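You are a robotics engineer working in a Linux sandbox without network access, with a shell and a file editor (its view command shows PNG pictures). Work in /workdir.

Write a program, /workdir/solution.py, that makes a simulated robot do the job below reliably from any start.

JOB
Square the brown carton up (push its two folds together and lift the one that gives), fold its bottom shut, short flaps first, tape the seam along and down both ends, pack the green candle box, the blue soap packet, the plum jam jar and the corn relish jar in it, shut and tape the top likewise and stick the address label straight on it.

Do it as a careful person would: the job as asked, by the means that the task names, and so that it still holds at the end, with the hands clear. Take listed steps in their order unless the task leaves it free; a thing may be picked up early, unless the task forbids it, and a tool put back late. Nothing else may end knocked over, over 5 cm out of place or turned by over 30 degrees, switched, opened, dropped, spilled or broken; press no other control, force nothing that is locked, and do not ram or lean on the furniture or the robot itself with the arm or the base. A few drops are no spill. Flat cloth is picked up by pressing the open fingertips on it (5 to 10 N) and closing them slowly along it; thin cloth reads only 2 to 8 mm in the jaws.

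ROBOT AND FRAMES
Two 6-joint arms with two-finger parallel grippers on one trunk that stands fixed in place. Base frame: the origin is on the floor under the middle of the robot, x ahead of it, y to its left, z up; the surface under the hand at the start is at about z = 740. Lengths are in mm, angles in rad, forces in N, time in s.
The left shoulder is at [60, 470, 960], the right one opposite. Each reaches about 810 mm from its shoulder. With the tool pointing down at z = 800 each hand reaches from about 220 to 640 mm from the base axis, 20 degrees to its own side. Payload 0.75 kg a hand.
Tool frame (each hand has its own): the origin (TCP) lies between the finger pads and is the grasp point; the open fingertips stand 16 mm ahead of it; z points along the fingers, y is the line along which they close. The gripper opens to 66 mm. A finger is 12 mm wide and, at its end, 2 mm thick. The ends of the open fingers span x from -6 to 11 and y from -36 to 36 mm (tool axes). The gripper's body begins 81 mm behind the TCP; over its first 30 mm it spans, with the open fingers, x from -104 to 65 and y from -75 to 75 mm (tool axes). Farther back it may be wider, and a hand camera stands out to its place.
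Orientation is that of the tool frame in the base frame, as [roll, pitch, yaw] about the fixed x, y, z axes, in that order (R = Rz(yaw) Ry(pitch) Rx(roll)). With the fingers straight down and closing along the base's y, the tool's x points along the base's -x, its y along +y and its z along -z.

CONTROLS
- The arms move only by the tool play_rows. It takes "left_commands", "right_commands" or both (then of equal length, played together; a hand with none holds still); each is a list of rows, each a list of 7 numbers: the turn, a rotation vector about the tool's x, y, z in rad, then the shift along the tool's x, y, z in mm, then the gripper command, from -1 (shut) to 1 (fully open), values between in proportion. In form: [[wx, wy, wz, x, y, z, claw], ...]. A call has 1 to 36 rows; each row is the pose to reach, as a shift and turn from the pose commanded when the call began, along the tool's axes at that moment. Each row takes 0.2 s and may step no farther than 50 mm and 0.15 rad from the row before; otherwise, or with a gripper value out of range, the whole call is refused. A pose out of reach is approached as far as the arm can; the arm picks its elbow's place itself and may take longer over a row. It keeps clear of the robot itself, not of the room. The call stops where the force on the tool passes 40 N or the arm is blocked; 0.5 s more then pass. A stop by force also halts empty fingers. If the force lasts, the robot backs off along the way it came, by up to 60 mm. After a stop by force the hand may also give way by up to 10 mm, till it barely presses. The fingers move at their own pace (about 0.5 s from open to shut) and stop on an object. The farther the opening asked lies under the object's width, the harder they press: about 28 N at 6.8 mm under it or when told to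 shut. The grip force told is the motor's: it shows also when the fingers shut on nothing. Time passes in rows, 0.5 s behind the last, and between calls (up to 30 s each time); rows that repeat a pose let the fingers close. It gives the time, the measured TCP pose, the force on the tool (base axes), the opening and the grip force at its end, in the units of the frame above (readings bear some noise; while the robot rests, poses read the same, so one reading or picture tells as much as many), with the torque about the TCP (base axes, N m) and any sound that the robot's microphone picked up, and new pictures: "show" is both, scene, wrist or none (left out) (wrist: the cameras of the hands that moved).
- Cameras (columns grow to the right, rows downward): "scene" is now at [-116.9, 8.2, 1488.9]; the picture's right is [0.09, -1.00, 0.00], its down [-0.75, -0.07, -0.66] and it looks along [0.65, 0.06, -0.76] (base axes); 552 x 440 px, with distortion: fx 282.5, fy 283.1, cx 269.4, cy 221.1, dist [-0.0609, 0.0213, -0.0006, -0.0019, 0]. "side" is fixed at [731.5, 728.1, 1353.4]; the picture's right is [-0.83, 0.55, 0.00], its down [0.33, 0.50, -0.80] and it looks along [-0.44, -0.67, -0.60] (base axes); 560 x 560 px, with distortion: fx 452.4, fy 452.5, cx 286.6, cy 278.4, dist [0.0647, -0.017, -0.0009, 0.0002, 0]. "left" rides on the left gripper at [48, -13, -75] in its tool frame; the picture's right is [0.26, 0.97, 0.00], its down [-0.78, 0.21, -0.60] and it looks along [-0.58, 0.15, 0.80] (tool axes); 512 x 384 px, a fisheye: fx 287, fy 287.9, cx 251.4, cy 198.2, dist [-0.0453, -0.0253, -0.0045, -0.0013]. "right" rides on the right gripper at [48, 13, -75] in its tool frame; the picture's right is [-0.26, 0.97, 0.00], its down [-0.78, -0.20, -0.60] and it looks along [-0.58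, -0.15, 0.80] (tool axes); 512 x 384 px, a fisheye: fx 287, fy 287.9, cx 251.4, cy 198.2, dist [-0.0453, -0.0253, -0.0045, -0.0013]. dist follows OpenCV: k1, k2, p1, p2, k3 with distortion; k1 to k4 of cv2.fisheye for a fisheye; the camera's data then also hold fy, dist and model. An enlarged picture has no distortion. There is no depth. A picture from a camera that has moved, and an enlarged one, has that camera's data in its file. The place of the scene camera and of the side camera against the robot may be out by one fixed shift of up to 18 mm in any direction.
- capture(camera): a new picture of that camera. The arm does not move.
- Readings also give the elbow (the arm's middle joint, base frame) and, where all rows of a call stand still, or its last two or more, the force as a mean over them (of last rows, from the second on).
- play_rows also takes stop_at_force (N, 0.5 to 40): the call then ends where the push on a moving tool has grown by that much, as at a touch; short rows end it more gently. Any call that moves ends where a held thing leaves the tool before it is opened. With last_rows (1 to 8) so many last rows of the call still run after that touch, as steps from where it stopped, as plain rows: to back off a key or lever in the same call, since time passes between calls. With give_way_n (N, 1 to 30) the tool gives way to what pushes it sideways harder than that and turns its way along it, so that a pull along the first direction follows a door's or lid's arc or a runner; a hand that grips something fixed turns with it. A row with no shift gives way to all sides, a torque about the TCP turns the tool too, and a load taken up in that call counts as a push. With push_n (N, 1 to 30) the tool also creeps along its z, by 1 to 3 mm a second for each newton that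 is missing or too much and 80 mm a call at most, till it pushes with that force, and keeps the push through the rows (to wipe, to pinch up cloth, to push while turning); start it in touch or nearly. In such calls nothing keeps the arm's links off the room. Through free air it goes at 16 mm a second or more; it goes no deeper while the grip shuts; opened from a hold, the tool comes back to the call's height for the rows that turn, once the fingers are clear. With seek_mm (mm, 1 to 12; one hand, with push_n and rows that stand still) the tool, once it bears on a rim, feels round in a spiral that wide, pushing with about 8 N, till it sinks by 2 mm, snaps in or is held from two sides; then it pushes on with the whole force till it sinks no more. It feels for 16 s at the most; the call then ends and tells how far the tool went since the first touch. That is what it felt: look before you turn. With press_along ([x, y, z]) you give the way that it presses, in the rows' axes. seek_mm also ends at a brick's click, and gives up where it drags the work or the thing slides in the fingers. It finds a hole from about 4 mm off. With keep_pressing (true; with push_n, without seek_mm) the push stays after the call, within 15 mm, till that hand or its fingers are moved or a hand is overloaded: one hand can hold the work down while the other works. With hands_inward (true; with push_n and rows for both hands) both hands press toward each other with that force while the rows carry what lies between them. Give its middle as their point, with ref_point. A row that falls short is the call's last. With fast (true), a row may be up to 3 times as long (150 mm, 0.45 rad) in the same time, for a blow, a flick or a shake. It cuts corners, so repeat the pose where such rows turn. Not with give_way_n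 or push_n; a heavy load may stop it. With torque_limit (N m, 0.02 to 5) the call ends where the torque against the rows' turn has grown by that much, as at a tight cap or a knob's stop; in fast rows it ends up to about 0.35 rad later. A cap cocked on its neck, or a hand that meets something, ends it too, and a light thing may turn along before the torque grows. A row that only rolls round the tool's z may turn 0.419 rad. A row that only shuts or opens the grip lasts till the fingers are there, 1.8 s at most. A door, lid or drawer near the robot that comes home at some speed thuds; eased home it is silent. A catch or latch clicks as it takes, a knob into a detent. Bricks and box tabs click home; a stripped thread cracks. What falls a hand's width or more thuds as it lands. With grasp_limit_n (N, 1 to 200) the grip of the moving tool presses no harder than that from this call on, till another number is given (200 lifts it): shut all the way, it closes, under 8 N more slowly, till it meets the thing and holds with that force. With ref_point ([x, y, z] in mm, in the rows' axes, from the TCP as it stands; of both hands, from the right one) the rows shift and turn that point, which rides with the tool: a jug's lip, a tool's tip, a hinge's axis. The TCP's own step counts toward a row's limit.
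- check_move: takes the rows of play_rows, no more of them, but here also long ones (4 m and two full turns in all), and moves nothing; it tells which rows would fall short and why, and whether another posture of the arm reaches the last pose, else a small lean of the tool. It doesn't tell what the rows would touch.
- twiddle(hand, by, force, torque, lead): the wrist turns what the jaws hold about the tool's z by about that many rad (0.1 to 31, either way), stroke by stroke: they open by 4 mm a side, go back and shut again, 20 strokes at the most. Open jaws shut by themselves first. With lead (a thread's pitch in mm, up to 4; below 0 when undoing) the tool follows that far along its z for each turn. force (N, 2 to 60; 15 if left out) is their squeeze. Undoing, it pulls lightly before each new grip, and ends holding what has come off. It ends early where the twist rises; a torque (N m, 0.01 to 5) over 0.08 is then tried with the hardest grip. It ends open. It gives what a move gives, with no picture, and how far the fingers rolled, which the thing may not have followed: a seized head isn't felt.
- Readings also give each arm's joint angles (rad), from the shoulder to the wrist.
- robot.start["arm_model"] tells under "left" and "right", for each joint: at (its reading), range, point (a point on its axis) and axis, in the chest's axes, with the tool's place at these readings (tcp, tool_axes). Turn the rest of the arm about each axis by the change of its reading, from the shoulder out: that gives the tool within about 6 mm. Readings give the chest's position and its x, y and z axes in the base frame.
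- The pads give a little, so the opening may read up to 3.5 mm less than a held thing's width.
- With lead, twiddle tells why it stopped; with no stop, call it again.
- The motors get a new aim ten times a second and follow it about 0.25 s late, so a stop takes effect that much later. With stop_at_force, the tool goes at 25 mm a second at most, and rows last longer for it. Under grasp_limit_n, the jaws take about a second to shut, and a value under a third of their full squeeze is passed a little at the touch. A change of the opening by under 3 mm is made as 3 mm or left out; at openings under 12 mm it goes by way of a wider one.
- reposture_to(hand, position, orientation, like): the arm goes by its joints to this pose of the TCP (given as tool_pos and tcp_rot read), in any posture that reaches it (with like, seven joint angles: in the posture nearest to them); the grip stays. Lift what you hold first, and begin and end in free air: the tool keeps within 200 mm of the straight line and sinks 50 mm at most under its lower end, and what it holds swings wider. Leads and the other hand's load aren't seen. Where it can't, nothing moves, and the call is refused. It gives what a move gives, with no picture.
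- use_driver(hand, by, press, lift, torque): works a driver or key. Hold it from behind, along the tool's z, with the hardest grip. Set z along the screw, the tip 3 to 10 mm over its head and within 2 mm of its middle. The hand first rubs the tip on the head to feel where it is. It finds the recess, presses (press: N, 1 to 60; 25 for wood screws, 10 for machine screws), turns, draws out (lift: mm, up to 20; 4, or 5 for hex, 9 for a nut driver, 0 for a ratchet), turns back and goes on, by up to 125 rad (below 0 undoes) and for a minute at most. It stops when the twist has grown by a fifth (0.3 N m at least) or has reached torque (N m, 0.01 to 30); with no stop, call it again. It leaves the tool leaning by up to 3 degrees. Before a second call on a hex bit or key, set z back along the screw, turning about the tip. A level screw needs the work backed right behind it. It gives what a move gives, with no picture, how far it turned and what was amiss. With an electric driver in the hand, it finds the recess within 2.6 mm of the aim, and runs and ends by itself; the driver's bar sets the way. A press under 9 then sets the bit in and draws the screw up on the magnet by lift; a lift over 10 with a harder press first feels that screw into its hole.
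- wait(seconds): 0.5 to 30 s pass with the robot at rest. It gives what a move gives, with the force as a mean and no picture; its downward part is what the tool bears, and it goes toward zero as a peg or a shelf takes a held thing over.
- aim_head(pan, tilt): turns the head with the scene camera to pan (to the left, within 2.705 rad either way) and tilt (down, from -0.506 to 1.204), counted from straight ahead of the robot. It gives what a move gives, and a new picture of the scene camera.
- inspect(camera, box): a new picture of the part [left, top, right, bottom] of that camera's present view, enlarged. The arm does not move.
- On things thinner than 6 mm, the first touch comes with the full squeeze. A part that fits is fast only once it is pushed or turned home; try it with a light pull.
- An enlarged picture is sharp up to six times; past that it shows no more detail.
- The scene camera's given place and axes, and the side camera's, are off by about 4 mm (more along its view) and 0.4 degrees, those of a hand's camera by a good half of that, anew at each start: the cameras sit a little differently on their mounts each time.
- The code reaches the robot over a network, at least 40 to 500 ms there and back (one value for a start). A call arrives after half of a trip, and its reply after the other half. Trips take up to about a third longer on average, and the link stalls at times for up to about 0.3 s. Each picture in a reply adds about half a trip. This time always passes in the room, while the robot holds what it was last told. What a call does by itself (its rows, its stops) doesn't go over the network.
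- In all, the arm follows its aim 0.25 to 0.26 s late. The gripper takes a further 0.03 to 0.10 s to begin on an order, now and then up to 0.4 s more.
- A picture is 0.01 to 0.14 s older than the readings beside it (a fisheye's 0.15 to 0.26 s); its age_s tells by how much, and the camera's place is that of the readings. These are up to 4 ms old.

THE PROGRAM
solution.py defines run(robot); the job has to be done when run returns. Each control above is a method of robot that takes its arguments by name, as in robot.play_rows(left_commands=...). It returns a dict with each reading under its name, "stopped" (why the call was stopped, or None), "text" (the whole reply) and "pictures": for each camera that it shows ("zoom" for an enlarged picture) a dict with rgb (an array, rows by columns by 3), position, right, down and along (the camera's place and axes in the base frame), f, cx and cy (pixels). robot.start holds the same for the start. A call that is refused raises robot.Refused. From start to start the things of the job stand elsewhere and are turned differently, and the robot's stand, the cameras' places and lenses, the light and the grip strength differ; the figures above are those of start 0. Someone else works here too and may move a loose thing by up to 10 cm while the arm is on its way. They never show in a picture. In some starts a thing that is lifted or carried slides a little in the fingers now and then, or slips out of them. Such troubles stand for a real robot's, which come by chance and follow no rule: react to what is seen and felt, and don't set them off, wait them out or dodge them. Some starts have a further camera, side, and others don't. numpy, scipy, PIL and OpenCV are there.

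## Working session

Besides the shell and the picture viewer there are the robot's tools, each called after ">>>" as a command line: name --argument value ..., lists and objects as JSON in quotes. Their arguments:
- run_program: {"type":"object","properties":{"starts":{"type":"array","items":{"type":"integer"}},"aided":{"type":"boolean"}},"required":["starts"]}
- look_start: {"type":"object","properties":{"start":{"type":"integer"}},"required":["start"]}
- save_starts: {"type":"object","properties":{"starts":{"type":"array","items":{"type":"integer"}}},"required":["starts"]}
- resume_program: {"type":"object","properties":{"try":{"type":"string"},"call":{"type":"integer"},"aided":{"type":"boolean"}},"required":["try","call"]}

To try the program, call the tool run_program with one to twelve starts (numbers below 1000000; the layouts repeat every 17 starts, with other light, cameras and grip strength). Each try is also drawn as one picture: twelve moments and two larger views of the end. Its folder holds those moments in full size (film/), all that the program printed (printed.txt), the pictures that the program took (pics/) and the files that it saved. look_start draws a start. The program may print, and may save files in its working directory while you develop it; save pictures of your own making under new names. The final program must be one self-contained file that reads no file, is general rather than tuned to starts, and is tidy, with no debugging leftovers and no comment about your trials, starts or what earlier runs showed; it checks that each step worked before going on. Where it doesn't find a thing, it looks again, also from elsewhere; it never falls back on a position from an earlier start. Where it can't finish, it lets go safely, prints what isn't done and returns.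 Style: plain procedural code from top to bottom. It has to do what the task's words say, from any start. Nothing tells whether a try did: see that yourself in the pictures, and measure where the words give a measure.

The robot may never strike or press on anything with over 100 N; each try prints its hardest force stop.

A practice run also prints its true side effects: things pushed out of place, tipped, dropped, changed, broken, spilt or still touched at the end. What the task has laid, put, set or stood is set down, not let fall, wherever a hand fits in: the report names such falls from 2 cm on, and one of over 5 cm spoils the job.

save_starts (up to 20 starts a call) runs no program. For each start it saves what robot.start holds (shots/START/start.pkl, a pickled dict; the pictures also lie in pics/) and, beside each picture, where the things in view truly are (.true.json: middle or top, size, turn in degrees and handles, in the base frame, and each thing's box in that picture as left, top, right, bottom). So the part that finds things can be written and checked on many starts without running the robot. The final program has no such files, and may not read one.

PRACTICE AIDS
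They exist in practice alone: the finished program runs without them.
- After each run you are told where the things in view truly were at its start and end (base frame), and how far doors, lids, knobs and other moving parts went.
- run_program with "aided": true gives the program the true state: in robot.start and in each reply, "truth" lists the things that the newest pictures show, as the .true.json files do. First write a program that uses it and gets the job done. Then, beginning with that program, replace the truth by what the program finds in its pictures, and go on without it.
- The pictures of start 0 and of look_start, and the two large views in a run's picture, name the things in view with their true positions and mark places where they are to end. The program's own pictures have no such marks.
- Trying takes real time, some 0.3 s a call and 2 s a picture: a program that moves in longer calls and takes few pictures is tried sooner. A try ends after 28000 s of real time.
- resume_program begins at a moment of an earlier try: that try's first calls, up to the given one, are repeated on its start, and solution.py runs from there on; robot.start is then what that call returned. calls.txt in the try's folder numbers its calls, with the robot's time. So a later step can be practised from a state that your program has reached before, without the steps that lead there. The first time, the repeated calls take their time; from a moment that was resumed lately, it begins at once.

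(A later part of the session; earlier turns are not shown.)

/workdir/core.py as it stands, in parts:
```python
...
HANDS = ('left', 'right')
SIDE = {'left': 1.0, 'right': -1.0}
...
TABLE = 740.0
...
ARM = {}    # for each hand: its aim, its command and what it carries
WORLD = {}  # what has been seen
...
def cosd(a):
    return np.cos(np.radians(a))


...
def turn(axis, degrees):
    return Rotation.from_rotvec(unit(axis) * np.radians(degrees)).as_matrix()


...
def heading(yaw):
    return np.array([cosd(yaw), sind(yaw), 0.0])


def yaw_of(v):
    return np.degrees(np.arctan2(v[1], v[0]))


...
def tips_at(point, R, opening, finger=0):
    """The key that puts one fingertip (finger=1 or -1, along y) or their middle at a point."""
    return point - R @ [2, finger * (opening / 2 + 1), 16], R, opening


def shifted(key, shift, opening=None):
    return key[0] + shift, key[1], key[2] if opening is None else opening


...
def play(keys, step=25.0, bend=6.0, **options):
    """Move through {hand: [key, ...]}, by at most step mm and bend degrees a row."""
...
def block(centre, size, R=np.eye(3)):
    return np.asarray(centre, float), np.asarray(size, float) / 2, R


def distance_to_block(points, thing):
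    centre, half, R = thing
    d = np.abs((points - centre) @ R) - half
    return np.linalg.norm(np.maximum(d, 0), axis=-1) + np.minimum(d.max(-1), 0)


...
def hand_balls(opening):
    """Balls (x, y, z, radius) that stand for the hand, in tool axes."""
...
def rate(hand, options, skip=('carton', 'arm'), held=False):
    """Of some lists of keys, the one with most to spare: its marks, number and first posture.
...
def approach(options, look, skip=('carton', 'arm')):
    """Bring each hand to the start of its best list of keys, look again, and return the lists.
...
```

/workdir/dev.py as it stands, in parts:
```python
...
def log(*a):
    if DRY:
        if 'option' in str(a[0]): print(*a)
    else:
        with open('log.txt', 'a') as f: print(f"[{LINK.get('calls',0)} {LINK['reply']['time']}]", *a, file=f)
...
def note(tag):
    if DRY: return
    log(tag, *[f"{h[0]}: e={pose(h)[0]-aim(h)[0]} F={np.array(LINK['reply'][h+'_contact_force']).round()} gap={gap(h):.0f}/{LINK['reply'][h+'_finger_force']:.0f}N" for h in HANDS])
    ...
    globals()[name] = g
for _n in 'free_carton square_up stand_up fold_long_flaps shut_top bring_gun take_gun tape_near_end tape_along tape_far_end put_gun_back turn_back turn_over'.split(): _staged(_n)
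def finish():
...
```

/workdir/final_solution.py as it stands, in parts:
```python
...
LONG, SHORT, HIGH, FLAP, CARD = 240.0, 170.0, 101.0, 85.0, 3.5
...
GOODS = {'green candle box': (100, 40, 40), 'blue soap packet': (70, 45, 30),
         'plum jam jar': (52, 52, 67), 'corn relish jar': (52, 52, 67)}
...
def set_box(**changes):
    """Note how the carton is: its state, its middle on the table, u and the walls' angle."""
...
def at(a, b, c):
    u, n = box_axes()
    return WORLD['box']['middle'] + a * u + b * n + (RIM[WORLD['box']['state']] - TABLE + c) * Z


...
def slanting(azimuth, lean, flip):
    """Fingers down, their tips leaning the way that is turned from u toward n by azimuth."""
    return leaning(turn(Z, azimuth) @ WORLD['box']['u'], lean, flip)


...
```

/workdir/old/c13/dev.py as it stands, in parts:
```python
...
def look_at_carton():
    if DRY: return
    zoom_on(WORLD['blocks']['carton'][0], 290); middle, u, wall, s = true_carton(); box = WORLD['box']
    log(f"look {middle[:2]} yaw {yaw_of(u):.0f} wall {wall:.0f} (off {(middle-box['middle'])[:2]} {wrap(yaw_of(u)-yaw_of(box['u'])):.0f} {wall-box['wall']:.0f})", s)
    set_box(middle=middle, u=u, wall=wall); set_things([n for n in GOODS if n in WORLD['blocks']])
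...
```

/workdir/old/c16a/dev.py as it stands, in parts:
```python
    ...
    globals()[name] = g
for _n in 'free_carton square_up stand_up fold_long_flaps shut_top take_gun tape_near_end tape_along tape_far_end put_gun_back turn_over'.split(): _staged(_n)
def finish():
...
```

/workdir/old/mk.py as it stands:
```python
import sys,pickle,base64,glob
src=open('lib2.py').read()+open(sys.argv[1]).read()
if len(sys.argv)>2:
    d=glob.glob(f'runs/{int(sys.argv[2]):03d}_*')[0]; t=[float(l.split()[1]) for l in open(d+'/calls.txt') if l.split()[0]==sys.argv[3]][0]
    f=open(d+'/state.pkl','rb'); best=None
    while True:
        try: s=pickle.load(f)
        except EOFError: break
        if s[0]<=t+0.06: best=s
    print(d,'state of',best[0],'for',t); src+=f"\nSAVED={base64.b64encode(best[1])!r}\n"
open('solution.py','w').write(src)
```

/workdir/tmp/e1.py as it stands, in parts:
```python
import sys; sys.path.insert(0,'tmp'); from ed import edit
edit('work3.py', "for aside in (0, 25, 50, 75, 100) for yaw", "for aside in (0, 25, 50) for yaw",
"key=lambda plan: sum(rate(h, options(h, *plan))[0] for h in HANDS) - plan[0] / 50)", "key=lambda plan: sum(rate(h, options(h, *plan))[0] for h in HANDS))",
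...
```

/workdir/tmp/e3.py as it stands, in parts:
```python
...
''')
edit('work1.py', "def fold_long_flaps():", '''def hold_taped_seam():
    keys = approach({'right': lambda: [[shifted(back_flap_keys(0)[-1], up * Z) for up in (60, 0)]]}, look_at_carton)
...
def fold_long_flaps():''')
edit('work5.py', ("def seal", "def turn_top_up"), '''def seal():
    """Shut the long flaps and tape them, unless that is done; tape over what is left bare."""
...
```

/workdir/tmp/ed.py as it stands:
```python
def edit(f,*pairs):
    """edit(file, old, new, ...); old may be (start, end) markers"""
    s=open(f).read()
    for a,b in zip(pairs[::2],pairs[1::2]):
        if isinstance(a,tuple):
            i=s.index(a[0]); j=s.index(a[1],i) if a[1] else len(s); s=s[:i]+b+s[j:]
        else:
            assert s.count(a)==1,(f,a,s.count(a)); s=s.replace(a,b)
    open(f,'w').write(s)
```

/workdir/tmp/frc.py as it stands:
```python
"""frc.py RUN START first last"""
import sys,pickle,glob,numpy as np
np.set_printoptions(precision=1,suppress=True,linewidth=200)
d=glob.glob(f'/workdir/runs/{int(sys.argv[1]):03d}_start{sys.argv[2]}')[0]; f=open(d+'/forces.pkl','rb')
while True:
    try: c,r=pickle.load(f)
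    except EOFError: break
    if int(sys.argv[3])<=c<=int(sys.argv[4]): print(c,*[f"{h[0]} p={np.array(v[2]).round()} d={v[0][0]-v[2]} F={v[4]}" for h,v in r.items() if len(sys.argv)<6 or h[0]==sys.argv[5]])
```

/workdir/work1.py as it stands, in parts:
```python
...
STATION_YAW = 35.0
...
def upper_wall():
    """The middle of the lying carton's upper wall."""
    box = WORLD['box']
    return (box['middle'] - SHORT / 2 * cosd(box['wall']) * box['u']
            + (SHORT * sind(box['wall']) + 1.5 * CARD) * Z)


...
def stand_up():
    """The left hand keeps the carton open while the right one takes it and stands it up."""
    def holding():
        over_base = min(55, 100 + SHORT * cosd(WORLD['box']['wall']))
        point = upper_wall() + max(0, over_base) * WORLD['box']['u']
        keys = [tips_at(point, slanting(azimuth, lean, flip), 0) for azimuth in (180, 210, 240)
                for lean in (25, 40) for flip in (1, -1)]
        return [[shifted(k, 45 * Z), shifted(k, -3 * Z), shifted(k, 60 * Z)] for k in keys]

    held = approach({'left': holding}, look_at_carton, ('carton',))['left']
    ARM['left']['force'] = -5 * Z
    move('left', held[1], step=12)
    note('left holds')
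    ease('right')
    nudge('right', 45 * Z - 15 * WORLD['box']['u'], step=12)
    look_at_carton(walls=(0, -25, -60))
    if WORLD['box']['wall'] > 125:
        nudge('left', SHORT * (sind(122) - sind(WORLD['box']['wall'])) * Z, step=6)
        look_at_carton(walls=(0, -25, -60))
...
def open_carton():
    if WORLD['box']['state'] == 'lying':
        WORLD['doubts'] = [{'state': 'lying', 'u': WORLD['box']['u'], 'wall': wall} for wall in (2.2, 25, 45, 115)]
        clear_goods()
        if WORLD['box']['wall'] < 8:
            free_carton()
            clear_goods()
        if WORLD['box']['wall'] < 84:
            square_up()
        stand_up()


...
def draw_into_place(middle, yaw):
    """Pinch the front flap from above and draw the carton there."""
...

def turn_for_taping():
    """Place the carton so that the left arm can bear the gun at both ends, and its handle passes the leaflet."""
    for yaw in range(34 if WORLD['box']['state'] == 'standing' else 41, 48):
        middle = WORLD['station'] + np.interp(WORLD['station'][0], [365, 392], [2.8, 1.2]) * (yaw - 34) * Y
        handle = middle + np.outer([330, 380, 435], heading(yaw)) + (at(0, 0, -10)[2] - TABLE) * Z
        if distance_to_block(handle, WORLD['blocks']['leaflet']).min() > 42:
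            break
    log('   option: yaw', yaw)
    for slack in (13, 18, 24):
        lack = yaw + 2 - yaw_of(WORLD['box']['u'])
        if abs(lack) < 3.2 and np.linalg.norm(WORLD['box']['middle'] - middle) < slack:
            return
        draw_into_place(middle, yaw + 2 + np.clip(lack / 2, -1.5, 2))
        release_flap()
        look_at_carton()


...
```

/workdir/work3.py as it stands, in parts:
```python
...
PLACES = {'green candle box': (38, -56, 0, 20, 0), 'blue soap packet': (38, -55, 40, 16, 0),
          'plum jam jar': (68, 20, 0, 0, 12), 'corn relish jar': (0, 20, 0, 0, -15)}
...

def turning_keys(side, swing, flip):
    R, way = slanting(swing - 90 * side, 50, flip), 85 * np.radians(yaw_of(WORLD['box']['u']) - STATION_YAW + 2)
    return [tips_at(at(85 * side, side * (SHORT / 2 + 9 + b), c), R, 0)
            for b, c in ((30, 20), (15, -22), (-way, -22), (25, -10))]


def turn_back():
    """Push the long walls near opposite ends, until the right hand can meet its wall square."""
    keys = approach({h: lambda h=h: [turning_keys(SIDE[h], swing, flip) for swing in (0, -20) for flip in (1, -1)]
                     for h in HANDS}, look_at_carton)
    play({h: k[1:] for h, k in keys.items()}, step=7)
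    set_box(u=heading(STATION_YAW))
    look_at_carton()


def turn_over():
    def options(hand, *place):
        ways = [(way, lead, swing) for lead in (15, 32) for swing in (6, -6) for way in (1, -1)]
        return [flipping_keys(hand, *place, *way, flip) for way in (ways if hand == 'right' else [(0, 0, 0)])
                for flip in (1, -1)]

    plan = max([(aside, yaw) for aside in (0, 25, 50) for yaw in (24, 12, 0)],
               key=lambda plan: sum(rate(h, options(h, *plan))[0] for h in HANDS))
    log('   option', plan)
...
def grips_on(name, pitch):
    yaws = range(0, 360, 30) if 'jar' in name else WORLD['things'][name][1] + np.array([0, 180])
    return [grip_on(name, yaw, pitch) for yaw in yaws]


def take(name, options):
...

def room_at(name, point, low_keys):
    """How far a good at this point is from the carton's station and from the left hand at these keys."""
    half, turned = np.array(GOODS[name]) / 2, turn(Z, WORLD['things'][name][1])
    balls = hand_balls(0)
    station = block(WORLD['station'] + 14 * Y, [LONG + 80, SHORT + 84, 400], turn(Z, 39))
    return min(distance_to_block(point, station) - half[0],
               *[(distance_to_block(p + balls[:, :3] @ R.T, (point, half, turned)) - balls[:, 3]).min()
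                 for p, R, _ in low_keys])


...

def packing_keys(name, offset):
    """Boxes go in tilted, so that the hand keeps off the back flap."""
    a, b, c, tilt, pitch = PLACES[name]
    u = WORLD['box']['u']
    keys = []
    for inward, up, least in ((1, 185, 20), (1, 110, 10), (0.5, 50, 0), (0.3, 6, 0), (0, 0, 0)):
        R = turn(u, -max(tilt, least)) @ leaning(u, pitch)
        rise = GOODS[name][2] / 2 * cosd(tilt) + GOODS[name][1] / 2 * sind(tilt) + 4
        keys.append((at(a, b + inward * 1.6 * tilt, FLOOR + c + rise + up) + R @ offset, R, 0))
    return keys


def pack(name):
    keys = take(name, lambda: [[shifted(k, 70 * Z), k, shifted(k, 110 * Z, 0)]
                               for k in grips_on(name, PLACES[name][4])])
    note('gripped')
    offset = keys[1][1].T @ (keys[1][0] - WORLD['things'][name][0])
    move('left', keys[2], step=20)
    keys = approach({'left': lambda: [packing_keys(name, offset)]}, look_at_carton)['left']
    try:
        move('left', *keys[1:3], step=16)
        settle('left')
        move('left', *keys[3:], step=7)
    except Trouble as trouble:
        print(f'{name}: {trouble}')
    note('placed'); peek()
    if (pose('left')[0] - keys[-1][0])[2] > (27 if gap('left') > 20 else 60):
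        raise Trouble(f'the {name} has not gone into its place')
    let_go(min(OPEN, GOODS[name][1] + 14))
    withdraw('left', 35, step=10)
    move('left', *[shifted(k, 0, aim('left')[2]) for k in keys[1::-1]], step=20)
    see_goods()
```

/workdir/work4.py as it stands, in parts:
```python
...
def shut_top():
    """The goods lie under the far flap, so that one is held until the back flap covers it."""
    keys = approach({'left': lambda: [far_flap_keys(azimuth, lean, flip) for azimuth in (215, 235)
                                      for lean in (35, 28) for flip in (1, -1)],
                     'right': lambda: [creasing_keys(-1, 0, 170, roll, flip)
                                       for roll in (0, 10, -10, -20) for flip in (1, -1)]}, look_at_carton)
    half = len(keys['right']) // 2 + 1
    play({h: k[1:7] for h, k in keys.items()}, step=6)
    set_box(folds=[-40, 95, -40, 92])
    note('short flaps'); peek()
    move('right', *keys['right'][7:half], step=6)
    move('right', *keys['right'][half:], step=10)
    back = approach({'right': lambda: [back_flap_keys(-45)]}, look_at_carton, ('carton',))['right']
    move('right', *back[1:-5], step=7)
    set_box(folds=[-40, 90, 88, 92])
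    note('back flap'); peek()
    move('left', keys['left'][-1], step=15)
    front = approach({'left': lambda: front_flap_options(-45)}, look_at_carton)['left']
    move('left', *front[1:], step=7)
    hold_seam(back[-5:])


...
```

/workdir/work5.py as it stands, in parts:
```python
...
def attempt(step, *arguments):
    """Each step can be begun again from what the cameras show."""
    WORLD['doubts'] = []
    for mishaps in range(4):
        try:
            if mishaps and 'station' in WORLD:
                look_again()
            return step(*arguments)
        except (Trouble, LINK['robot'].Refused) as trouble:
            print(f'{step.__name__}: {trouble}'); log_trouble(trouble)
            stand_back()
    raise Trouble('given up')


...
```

```bash
cd /workdir && export OMP_NUM_THREADS=1; python3 dry.py | grep "slide\|^---" | cut -c1-200 > tmp/dry_before.txt; python3 - <<'E'
import sys; sys.path.insert(0,'tmp')
from ed import edit
edit('work3.py',("def room_at(name","               *[(distance_to_block(p + balls"),'''def room_at(name, point, low_keys):
    """The room that a good at this point leaves to the carton, to the hand that packs it and to the left hand's keys."""
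    half, turned = np.array(GOODS[name]) / 2, turn(Z, WORLD['things'][name][1])
    balls = hand_balls(0)
    station = block(WORLD['station'] + 14 * Y, [LONG + 80, SHORT + 84, 400], turn(Z, 39))
    spread = block(WORLD['station'] + 20 * Y, [LONG + 10, SHORT + 120, 400], turn(Z, 44))
    return min(distance_to_block(point, station) - half[0], distance_to_block(point, spread) - 42,
''',
("def turning_keys(","def turn_over():"),'''def turning_keys(side, yaw, swing, flip):
    off, lean = yaw_of(WORLD['box']['u']) - yaw, 50 if WORLD['box']['state'] == 'standing' else 66
    R, way = slanting(swing - 90 * side, lean, flip), 85 * np.radians(abs(off) + 2)
    return [tips_at(at(85 * side * np.sign(off), side * (SHORT / 2 + 9 + b), c), R, 0)
            for b, c in ((55, 10), (15, -22), (-way, -22), (55, -5))]


def turn_to(yaw):
    """Push the long walls near opposite ends."""
    keys = approach({h: lambda h=h: [turning_keys(SIDE[h], yaw, swing, flip) for swing in (0, -20) for flip in (1, -1)]
                     for h in HANDS}, look_at_carton)
    play({h: k[1:] for h, k in keys.items()}, step=7)
    set_box(u=heading(yaw))
    look_at_carton()


''',
"def packing_keys(name, offset):","def packing_keys(name, pitch, offset):",
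"    a, b, c, tilt, pitch = PLACES[name]\n","    a, b, c, tilt, _ = PLACES[name]\n",
("def pack(name):","    note('gripped')"),'''def pack(name):
    """A box that lies close to the spread flaps is taken with the hand leaning away."""
    close = 'jar' not in name and distance_to_block(WORLD['things'][name][0], WORLD['blocks']['carton']) < 65
    pitch = PLACES[name][4] + 18 * close
    keys = take(name, lambda: [[shifted(k, 70 * Z), k, shifted(k, 110 * Z, 0)] for k in grips_on(name, pitch)])
''',"packing_keys(name, offset)]","packing_keys(name, pitch, offset)]")
edit('work5.py',"            turn_back()","            turn_to(STATION_YAW)")
edit('dev.py',"put_gun_back turn_back turn_over","put_gun_back turn_over")
edit('work1.py',('def turn_for_taping():','    for slack in (13, 18, 24):'),'''def taping_place():
    """Where the left arm can bear the gun at both ends of the carton, and the gun's handle passes the leaflet."""
    for yaw in range(34 if WORLD['box']['state'] == 'standing' else 41, 48):
        middle = WORLD['station'] + np.interp(WORLD['station'][0], [365, 392], [2.8, 1.2]) * (yaw - 34) * Y
        handle = middle + np.outer([330, 380, 435], heading(yaw)) + (at(0, 0, -10)[2] - TABLE) * Z
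        if distance_to_block(handle, WORLD['blocks']['leaflet']).min() > 42:
            break
    log('   option: yaw', yaw)
    return middle, yaw + 2


def turn_for_taping():
    middle, yaw = taping_place()
''',"lack = yaw + 2 - yaw_of","lack = yaw - yaw_of","draw_into_place(middle, yaw + 2 + np.clip","draw_into_place(middle, yaw + np.clip",
("    def holding():","    ARM['left']['force'] = -5 * Z"),'''    def holding(along):
        keys = [tips_at(upper_wall() + along * WORLD['box']['u'], slanting(azimuth, lean, flip), 0)
                for azimuth in (180, 210, 240) for lean in (25, 40) for flip in (1, -1)]
        return [[shifted(k, 45 * Z), shifted(k, -3 * Z), shifted(k, 60 * Z)] for k in keys]

    over_base = np.clip(100 + SHORT * cosd(WORLD['box']['wall']), 0, 55)  # pressed beyond its base, it may tip
    along = next((a for a in np.arange(over_base, 100, 15) if rate('left', holding(a))[0] > 20), 100)
    held = approach({'left': lambda: holding(along)}, look_at_carton, ('carton',))['left']
''',"for wall in (2.2, 25, 45, 115)]","for wall in (2.2, 25, 45, 85, 115)]")
edit('work4.py','''until the back flap covers it."""
''','''until the back flap covers it."""
    for _ in range(2):
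        if abs(yaw_of(WORLD['box']['u']) - taping_place()[1]) > 7:
            turn_to(taping_place()[1])
''')
E
python3 dry.py | grep "slide\|^---\|TROUBLE\|DRY" | cut -c1-200 > tmp/dry_after.txt; diff tmp/dry_before.txt tmp/dry_after.txt | grep -v "^< ---\|^---$\|^[0-9]"
```

```text
<    option: slide blue soap packet [468. 209.] [347. 434.] 85.0 [-5, 139]
> --- 2: 326 calls 839.2 s, cpu 9 lay_label:l(arm=-12)
>    option: slide corn relish jar [377. 233.] [347. 413.] 85.0 [-22, 107]
>    option: slide blue soap packet [468. 209.] [437. 494.] 85.0 [-5, 172]
> --- 3: 325 calls 828.2 s, cpu 9 pack,'blue soap packet':l7(carton=-27) lay_label:l(arm=-12)
<    option: slide blue soap packet [410. 198.] [311. 258.] 7.0 [-47, 35]
>    option: slide blue soap packet [410. 198.] [311. 258.] 7.0 [-47, 18]
<    option: slide blue soap packet [314. 245.] [240. 470.] 85.0 [2, 127]
>    option: slide blue soap packet [314. 245.] [240. 470.] 85.0 [7, 134]
> --- 5: 334 calls 826.4 s, cpu 9 lay_label:l(arm=-12)
> --- 6: 329 calls 835.8 s, cpu 9 pack,'green candle box':l8(relish=-3) lay_label:l(arm=-13)
<    option: slide blue soap packet [327. 176.] [358. 296.] 7.0 [-16, 31]
<    option: slide corn relish jar [398. 206.] [412. 401.] 85.0 [-11, 130]
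>    option: slide blue soap packet [327. 176.] [358. 296.] 7.0 [-52, 31]
> --- 7: 308 calls 786.4 s, cpu 8 lay_label:l(arm=-12)
> --- 8: 318 calls 827.0 s, cpu 9 lay_label:l(arm=-14)
>    option: slide corn relish jar [398. 206.] [412. 401.] 85.0 [-37, 130]
<    option: slide corn relish jar [360. 135.] [360. 420.] 85.0 [-48, 119]
>    option: slide corn relish jar [360. 135.] [360. 420.] 85.0 [-92, 119]
> --- 10: 336 calls 841.8 s, cpu 11 open_carton:r(feeder=-17) lay_label:l(arm=-12)
<    option: slide corn relish jar [340. 148.] [370. 268.] 7.0 [-20, 24]
>    option: slide corn relish jar [340. 148.] [340. 253.] 7.0 [-62, 13]
> --- 11: 327 calls 832.2 s, cpu 10 open_carton:r(feeder=-17) pack,'green candle box':l8(jam=-5) lay_label:l(arm=-13)
<    option: slide corn relish jar [335. 171.] [453. 261.] 7.0 [-16, 35]
> --- 12: 320 calls 799.4 s, cpu 8 lay_label:l(arm=-12)
> --- 13: 312 calls 802.2 s, cpu 8 lay_label:l(arm=-12)
> --- 14: 324 calls 826.6 s, cpu 10 pack,'green candle box':l8(jam=-6) pack,'blue soap packet':l7(carton=-25,relish=-2) lay_label:l(arm=-12)
>    option: slide corn relish jar [335. 171.] [453. 261.] 7.0 [-61, 35]
> --- 15: 331 calls 840.6 s, cpu 10 lay_label:l(arm=-13)
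```

```bash
cd /workdir && export OMP_NUM_THREADS=1; python3 - <<'E'
import sys; sys.path.insert(0,'tmp')
from ed import edit
edit('work3.py',("def pack(name):","    note('gripped')"),'''def pack(name):
    """A box that lies close to the spread flaps may be taken with the hand leaning away."""
    close = 'jar' not in name and distance_to_block(WORLD['things'][name][0], WORLD['blocks']['carton']) < 70
    keys = take(name, lambda: [[shifted(k, 70 * Z), k, shifted(k, 110 * Z, 0)]
                               for more in (0, 18)[:1 + close] for k in grips_on(name, PLACES[name][4] + more)])
    pitch = np.degrees(np.arcsin(keys[1][1][2, 0]))
''')
E
python3 dry.py | grep "slide\|^---\|TROUBLE\|DRY" | cut -c1-200 | sed 's/lay_label.*//'
```

```text
--- 0: 314 calls 792.6 s, cpu 9 
--- 1: 316 calls 798.4 s, cpu 9 
   option: slide blue soap packet [410. 298.] [429. 328.] 7.0 [3, 26]
--- 2: 326 calls 839.2 s, cpu 9 
   option: slide corn relish jar [377. 233.] [347. 413.] 85.0 [-22, 107]
   option: slide blue soap packet [468. 209.] [437. 494.] 85.0 [-5, 172]
--- 3: 325 calls 830.8 s, cpu 9 pack,'blue soap packet':l7(carton=-1) 
   option: slide corn relish jar [305. 205.] [365. 445.] 85.0 [-25, 114]
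   option: slide blue soap packet [410. 198.] [311. 258.] 7.0 [-47, 18]
--- 4: 325 calls 832.6 s, cpu 9 pack,'green candle box':l8(jam=-3) pack,'blue soap packet':l7(stand=-18) 
   option: slide blue soap packet [314. 245.] [240. 470.] 85.0 [7, 134]
--- 5: 334 calls 826.4 s, cpu 9 
--- 6: 329 calls 835.8 s, cpu 10 pack,'green candle box':l8(relish=-3) 
   option: slide corn relish jar [242. 206.] [347. 476.] 85.0 [-10, 159]
   option: slide blue soap packet [327. 176.] [358. 296.] 7.0 [-52, 31]
--- 7: 308 calls 786.4 s, cpu 9 
--- 8: 318 calls 827.0 s, cpu 10 
   option: slide corn relish jar [398. 206.] [412. 401.] 85.0 [-37, 130]
--- 9: 323 calls 822.8 s, cpu 9 
   option: slide corn relish jar [360. 135.] [360. 420.] 85.0 [-92, 119]
   option: slide blue soap packet [472. 110.] [510. 215.] 7.0 [-69, 26]
--- 10: 336 calls 841.8 s, cpu 11 open_carton:r(feeder=-17) 
   option: slide green candle box [422. 253.] [490. 283.] 7.0 [-13, 34]
   option: slide corn relish jar [340. 148.] [340. 253.] 7.0 [-62, 13]
--- 11: 327 calls 832.2 s, cpu 10 open_carton:r(feeder=-17) pack,'green candle box':l8(jam=-5) 
   option: slide corn relish jar [273. 312.] [273. 537.] 85.0 [1, 158]
--- 12: 320 calls 799.4 s, cpu 9 
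--- 13: 312 calls 802.2 s, cpu 9 
--- 14: 324 calls 824.8 s, cpu 11 pack,'green candle box':l8(jam=-6) pack,'blue soap packet':l7(carton=-3) 
   option: slide corn relish jar [335. 171.] [453. 261.] 7.0 [-61, 35]
--- 15: 331 calls 840.6 s, cpu 11 
   option: slide plum jam jar [313. 335.] [394. 380.] 7.0 [2, 47]
   option: slide corn relish jar [274. 252.] [274. 372.] 7.0 [-1, 26]
--- 16: 310 calls 785.4 s, cpu 8 turn_over:r(table=-8,feeder=-7) 
```

```bash
cd /workdir && export OMP_NUM_THREADS=1; cat mk.py; python3 mk.py seal2 press_label 107 210
```

```text
"""mk.py FIRST LAST [TRY_FOLDER] : solution.py for the stages FIRST..LAST (resumed at FIRST from that try)"""
import sys,pickle,base64,glob,re,os
ALL=[l.strip() for l in open('stages.txt') if l.strip()]
def source(extra=''):
    return ''.join(open(f).read() for f in ['core.py','model.py','sight.py','look1.py']+sorted(glob.glob('work?.py'))+['dev.py'])+(open('exp.py').read() if os.path.exists('exp.py') else '')+extra
if __name__=='__main__':
    a,b=sys.argv[1:3]; stages=ALL[ALL.index(a):ALL.index(b)+1] if b in ALL else b.split(";")
    extra=f'\nSTAGES={stages!r}\n'
    if len(sys.argv)>3:
        d=glob.glob(f'runs/{int(sys.argv[3]):03d}_start'+(sys.argv[4] if len(sys.argv)>4 else '*'))[0]; marks=[l for l in open(d+'/log.txt') if '=====' in l]
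        line=[l for l in marks if l.split('===== ')[1].strip()==a] or [marks[-1]]
        call=int(line[0][1:].split()[0]); f=open(d+'/state.pkl','rb')
        while True:
            s=pickle.load(f)
            if s[0]==call: break
        extra+=f'CALLS={call}\nSAVED={base64.b64encode(s[1])!r}\n'; print('resume',os.path.basename(d),'call',call,line[0].strip())
    open('solution.py','w').write(source(extra))
resume 107_start210 call 476 [476 934.0] ===== seal2
```

>>> resume_program --try "107_start210" --call 476 --aided true

```text
start 210: the program ran to its end; ended at 1351 s after 205 calls; force stops 1, the hardest at 40 N; side effects: none; picture: runs/108_start210/film.png
truly, at the start (base frame, mm): brown carton middle [306.0, -20.0, 742.0], turned -93.0 degrees; green candle box middle [287.0, 407.0, 760.0], turned 162.0 degrees; brown carton inside top [262.0, -18.0, 828.0], turned -93.0 degrees; blue soap packet middle [327.0, 176.0, 755.0], turned 84.0 degrees; plum jam jar middle [253.0, 296.0, 773.0], turned 9.0 degrees; corn relish jar middle [242.0, 206.0, 773.0], turned -81.0 degrees; address label middle [434.0, -411.0, 815.0], turned -126.0 degrees; brown carton back wall middle [298.0, -189.0, 752.0], turned to 178.0 degrees (shut 90.0, open 0.0); brown carton back top flap middle [392.0, -194.0, 752.0], turned to 0.0 degrees (shut 90.0, open 0.0); brown carton front top flap middle [400.0, -24.0, 742.0], turned to 0.0 degrees (shut 90.0, open 0.0); brown carton left wall middle [308.0, 15.0, 749.0], turned to 2.0 degrees (shut 90.0, open 0.0); brown carton left top flap middle [398.0, 11.0, 749.0], turned to 0.0 degrees (shut 90.0, open 0.0); brown carton right wall middle [296.0, -225.0, 745.0], turned to 2.0 degrees (shut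 90.0, open 0.0); brown carton right top flap middle [386.0, -229.0, 745.0], turned to -0.0 degrees (shut 90.0, open 0.0); brown carton back bottom flap middle [204.0, -185.0, 752.0], turned to 0.0 degrees (shut 90.0, open 0.0); brown carton front bottom flap middle [213.0, -15.0, 742.0], turned to 0.0 degrees (shut 90.0, open 0.0)
truly, at the end (base frame, mm): brown carton middle [319.0, 86.0, 792.0], turned 43.0 degrees; green candle box middle [446.0, 15.0, 767.0], turned 42.0 degrees; brown carton inside top [378.0, 22.0, 748.0], turned 43.0 degrees; blue soap packet middle [445.0, 8.0, 802.0], turned -138.0 degrees; plum jam jar middle [416.0, 86.0, 781.0], turned -99.0 degrees; corn relish jar middle [366.0, 41.0, 777.0], turned -68.0 degrees; address label middle [413.0, -2.0, 845.0], turned -46.0 degrees; label feeder middle [455.0, -426.0, 777.0], turned -126.0 degrees
truly, parts that move: brown carton back wall turns from 90 (shut) to 0 (open) degrees: 178 at the start, 45 to 178 on the way, 91.1 at the end; brown carton back top flap turns from 90 (shut) to 0 (open) degrees: 0 at the start, -77.4 to 90.3 on the way, 90.2 at the end; brown carton front top flap turns from 90 (shut) to 0 (open) degrees: 0 at the start, -85.3 to 90.3 on the way, 90.1 at the end; brown carton left wall turns from 90 (shut) to 0 (open) degrees: 2 at the start, 2 to 135 on the way, 88.9 at the end; brown carton left top flap turns from 90 (shut) to 0 (open) degrees: 0 at the start, 0 to 160.7 on the way, 90 at the end; brown carton right wall turns from 90 (shut) to 0 (open) degrees: 2 at the start, 2 to 135 on the way, 88.9 at the end; brown carton right top flap turns from 90 (shut) to 0 (open) degrees: -0 at the start, -0.3 to 103.3 on the way, 90 at the end; brown carton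 back bottom flap turns from 90 (shut) to 0 (open) degrees: 0 at the start, -14 to 90.6 on the way, 90 at the end
done 1349.6
```

```bash
cd /workdir && export OMP_NUM_THREADS=1; for d in runs/097_start* runs/102_start* runs/106_start* runs/107_start*; do [ -f $d/log.txt ] && echo "${d:5} $(grep -v option $d/log.txt | grep -A1 "caged" | grep -o "wall [0-9]*\|r: e=\[[^]]*\]" | tr '\n' ' ' | sed 's/  */ /g') n_lift=$(grep -c 'touch' $d/log.txt)"; done; python3 tmp/frc.py 107 211 80 85; python3 tmp/frc.py 107 213 169 179;  python3 tmp/frc.py 107 213 206 212
```

```text
097_start51 r: e=[ 3. -5.9 8.3] wall 94  n_lift=1
097_start68 r: e=[ 4.2 -5.3 7.9] wall 95  n_lift=1
097_start72 r: e=[ 5.7 -6.7 7. ] wall 95  n_lift=1
097_start74 r: e=[ 5.6 -5.3 9.1] wall 95  n_lift=1
097_start75 r: e=[ 4.1 -3.9 6.1] wall 95  n_lift=1
097_start76 r: e=[ 3.1 -3.3 32.1] wall 94  n_lift=1
097_start78 r: e=[ 2.5 -2.6 7.4] wall 96  n_lift=1
097_start79 r: e=[ 3.6 -4.8 8.5] wall 96  n_lift=1
097_start80 r: e=[ 3. -4.1 8.9] wall 94  n_lift=1
097_start81 r: e=[ 1.6 -3.9 9.3] wall 97  n_lift=1
097_start83 r: e=[ -4.9 -6.2 -30.2] wall 37 r: e=[ 5.4 -3.4 8.1] wall 94  n_lift=1
097_start84 r: e=[ 4.8 -5.5 8.9] wall 95  n_lift=1
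102_start101 r: e=[ 4.9 -5.4 8.1] wall 95  n_lift=1
102_start76 r: e=[ 2.7 -6.9 7.7] wall 94  n_lift=1
102_start78 r: e=[ 4. -3.9 7.4] wall 96  n_lift=1
102_start80 r: e=[ 4. -3. 9.4] wall 96  n_lift=1
102_start87 r: e=[ 3.7 -5. 7.5] wall 95  n_lift=1
102_start88 r: e=[ 5.2 -6.5 7.4] wall 94  n_lift=1
102_start89 r: e=[ 6.2 -7.3 9.6] wall 94  n_lift=1
102_start90 r: e=[ 2.8 -2. 9.7] wall 96  n_lift=1
102_start91 r: e=[ 6.2 -3.7 7.9] wall 96  n_lift=1
102_start92 r: e=[ 6.3 5.1 32.9] wall 99  n_lift=1
102_start94 r: e=[ 4.4 -7.6 8.8] wall 95  n_lift=1
102_start96  n_lift=0
106_start102 r: e=[ 6.7 -6.8 8.3] wall 94  n_lift=1
106_start103 r: e=[ 4.9 -4.9 7.7] wall 95  n_lift=1
106_start104 r: e=[ 4.2 -6.7 6.5] wall 95  n_lift=1
106_start105 r: e=[ 4. -6. 8.2] wall 94  n_lift=1
106_start107 r: e=[ 4.9 7.9 33.2] wall 99  n_lift=1
106_start109 r: e=[ 3.9 -4.1 7.4] wall 95  n_lift=1
106_start112 r: e=[ 6.7 -3.5 9.1] wall 97  n_lift=1
106_start116 r: e=[ 5.5 -6.3 7.7] wall 94 r: e=[ 3.2 -3.4 5.7] wall 95  n_lift=1
106_start118 r: e=[ 4.2 -4.5 8.6] wall 96  n_lift=1
106_start89 r: e=[ 5.3 -7.1 8. ] wall 94  n_lift=1
106_start90 r: e=[ 2.5 -2.3 9.3] wall 98  n_lift=1
106_start96 r: e=[ 3.4 -5.9 7.7] wall 94  n_lift=1
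107_start107 r: e=[ 1.1 -3.9 9.3] wall 95  n_lift=1
107_start204 r: e=[ 3.9 -6.2 7.5] wall 94  n_lift=1
107_start205 r: e=[ 6.6 5. 34.6] wall 100  n_lift=1
107_start206 r: e=[ 3.1 -6.3 5.6] wall 95  n_lift=1
107_start207 r: e=[ 3.5 -6. 8. ] wall 95  n_lift=1
107_start208 r: e=[ 5.9 -4.2 11.1] wall 95  n_lift=1
107_start209 r: e=[ 2.2 -0.9 8.3] wall 96  n_lift=1
107_start210 r: e=[ 6. -4.8 8. ] wall 96  n_lift=1
107_start211 r: e=[ 5. -2.6 8. ] wall 54 r: e=[ 2.9 -1.1 7.2] wall 94  n_lift=1
107_start212 r: e=[ 4.3 -5.3 7.5] wall 94  n_lift=1
107_start213 r: e=[ -7.8 -8.5 -23.1] wall 33 r: e=[ 1.1 -1.9 5.7] wall 93  n_lift=3
107_start214 r: e=[ 4.3 -4.2 7.7] wall 97  n_lift=1
80 l p=[398. 144. 759.] d=[ -4.6 -10.6   0.9] F=[-3.2, 7.0, 0.6] r p=[ 364. -142.  926.] d=[-0.9  1.2  2.7] F=[2.3, 1.0, 2.1]
81 l p=[394.  81. 755.] d=[-1.6 -9.6  1.3] F=[-2.3, 6.3, 0.6] r p=[ 366. -156.  936.] d=[-1.9 -0.6  1.4] F=[2.9, 2.5, 2.4]
82 l p=[393.  80. 754.] d=[-0.5 -8.5  2.3] F=[-1.9, 5.1, -1.4] r p=[ 365. -153.  934.] d=[ -0.2   0.3 -13.2] F=[-4.4, -4.3, 7.0]
83 l p=[393.  79. 754.] d=[-0.6 -7.3  1.9] F=[-4.1, 5.9, 5.2] r p=[ 370. -147.  916.] d=[ -3.2   4.7 -12.8] F=[-1.6, -7.4, 10.4]
84 l p=[393.  79. 754.] d=[-0.6 -7.4  1.9] F=[-3.2, 8.5, 2.4] r p=[ 370. -146.  915.] d=[ -4.6   2.5 -15.9] F=[-3.2, -8.8, 12.6]
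169 l p=[510.  43. 754.] d=[-12.6 -17.    0.3] F=[-3.6, 12.8, 1.5] r p=[ 430. -238.  926.] d=[-0.5  8.1 -6. ] F=[-6.6, -7.2, 7.9]
170 l p=[503.  11. 753.] d=[-5.2 -8.5 -0.2] F=[-4.0, 8.7, 1.1] r p=[ 434. -216.  938.] d=[ 0.6  4.3 -7.3] F=[-4.0, -5.5, 5.1]
171 l p=[503.  10. 754.] d=[-5.5 -7.7 -0.3] F=[-4.3, 7.1, 0.2] r p=[ 434. -214.  935.] d=[ 1.5  1.7 -8.9] F=[-5.4, -4.1, 6.7]
172 l p=[500.   6. 754.] d=[-2.7 -3.7 -1. ] F=[-5.6, 5.4, 1.6] r p=[ 438. -206.  912.] d=[ 2.2  2.6 -1.9] F=[-4.7, -2.6, 0.0]
173 l p=[500.   6. 754.] d=[-2.7 -3.7 -1. ] F=[-6.4, 5.5, 1.6] r p=[ 436. -207.  902.] d=[-0.7 -0.3 -6.2] F=[-1.1, -0.5, 1.9]
174 l p=[500.   6. 754.] d=[-2.7 -3.7 -1. ] F=[-5.0, 5.0, 1.3] r p=[ 433. -210.  893.] d=[-3.2 -1.1 -8.7] F=[0.9, 0.7, 1.6]
175 l p=[500.   6. 754.] d=[-2.7 -3.7 -1. ] F=[-6.2, 4.5, 1.5] r p=[ 430. -211.  887.] d=[-3.1 -1.5 -8.6] F=[0.6, 0.7, 1.5]
176 l p=[500.   6. 754.] d=[-2.7 -3.7 -1. ] F=[-6.1, 5.9, 1.9] r p=[ 430. -211.  887.] d=[-3.  -1.5 -8.5] F=[0.6, 1.2, 1.9]
177 l p=[500.   6. 754.] d=[-2.7 -3.7 -1. ] F=[-5.6, 4.8, 1.4] r p=[ 430. -211.  887.] d=[-3.  -1.5 -8.5] F=[1.1, 0.4, 2.0]
178 l p=[500.   6. 754.] d=[-2.7 -3.7 -1. ] F=[-5.7, 4.3, 1.9] r p=[ 430. -211.  887.] d=[-3.  -1.5 -8.5] F=[1.9, 0.6, 1.9]
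206 l p=[455. -18. 769.] d=[-10.8  -7.6  -3.9] F=[-4.1, 11.0, 4.4] r p=[ 412. -306.  926.] d=[2.9 5.1 8. ] F=[-1.2, -2.2, -0.5]
207 l p=[451. -44. 763.] d=[-9.5 -2.9 -7. ] F=[0.3, 4.9, 1.7] r p=[ 419. -286.  937.] d=[ 1.   2.8 -3.8] F=[-5.3, -3.1, 4.7]
208 l p=[450. -44. 763.] d=[-9.3 -2.5 -6.8] F=[-0.4, 3.2, 0.5] r p=[ 418. -285.  933.] d=[ 2.   2.2 -4. ] F=[-4.1, -4.2, 3.2]
209 l p=[450. -44. 763.] d=[-9.3 -2.5 -6.8] F=[-1.4, 3.0, 1.6] r p=[ 418. -285.  934.] d=[ 0.4  1.4 -8.3] F=[-2.8, -3.1, 6.9]
210 l p=[451. -44. 762.] d=[-10.   -3.4  -6. ] F=[-0.5, 5.5, 1.5] r p=[ 423. -277.  920.] d=[  0.3   1.  -11.2] F=[-4.6, -3.2, 10.3]
211 l p=[451. -44. 762.] d=[-10.   -3.4  -6. ] F=[-0.5, 5.7, 1.6] r p=[ 423. -276.  920.] d=[ -1.2  -0.2 -14.1] F=[-2.8, -4.7, 11.7]
```

```bash
cd /workdir && export OMP_NUM_THREADS=1; sed -i 's/for mishaps in range(4):/for mishaps in range(6):/' work5.py; python3 mk.py survey press_label
```

```text
(no output)
```

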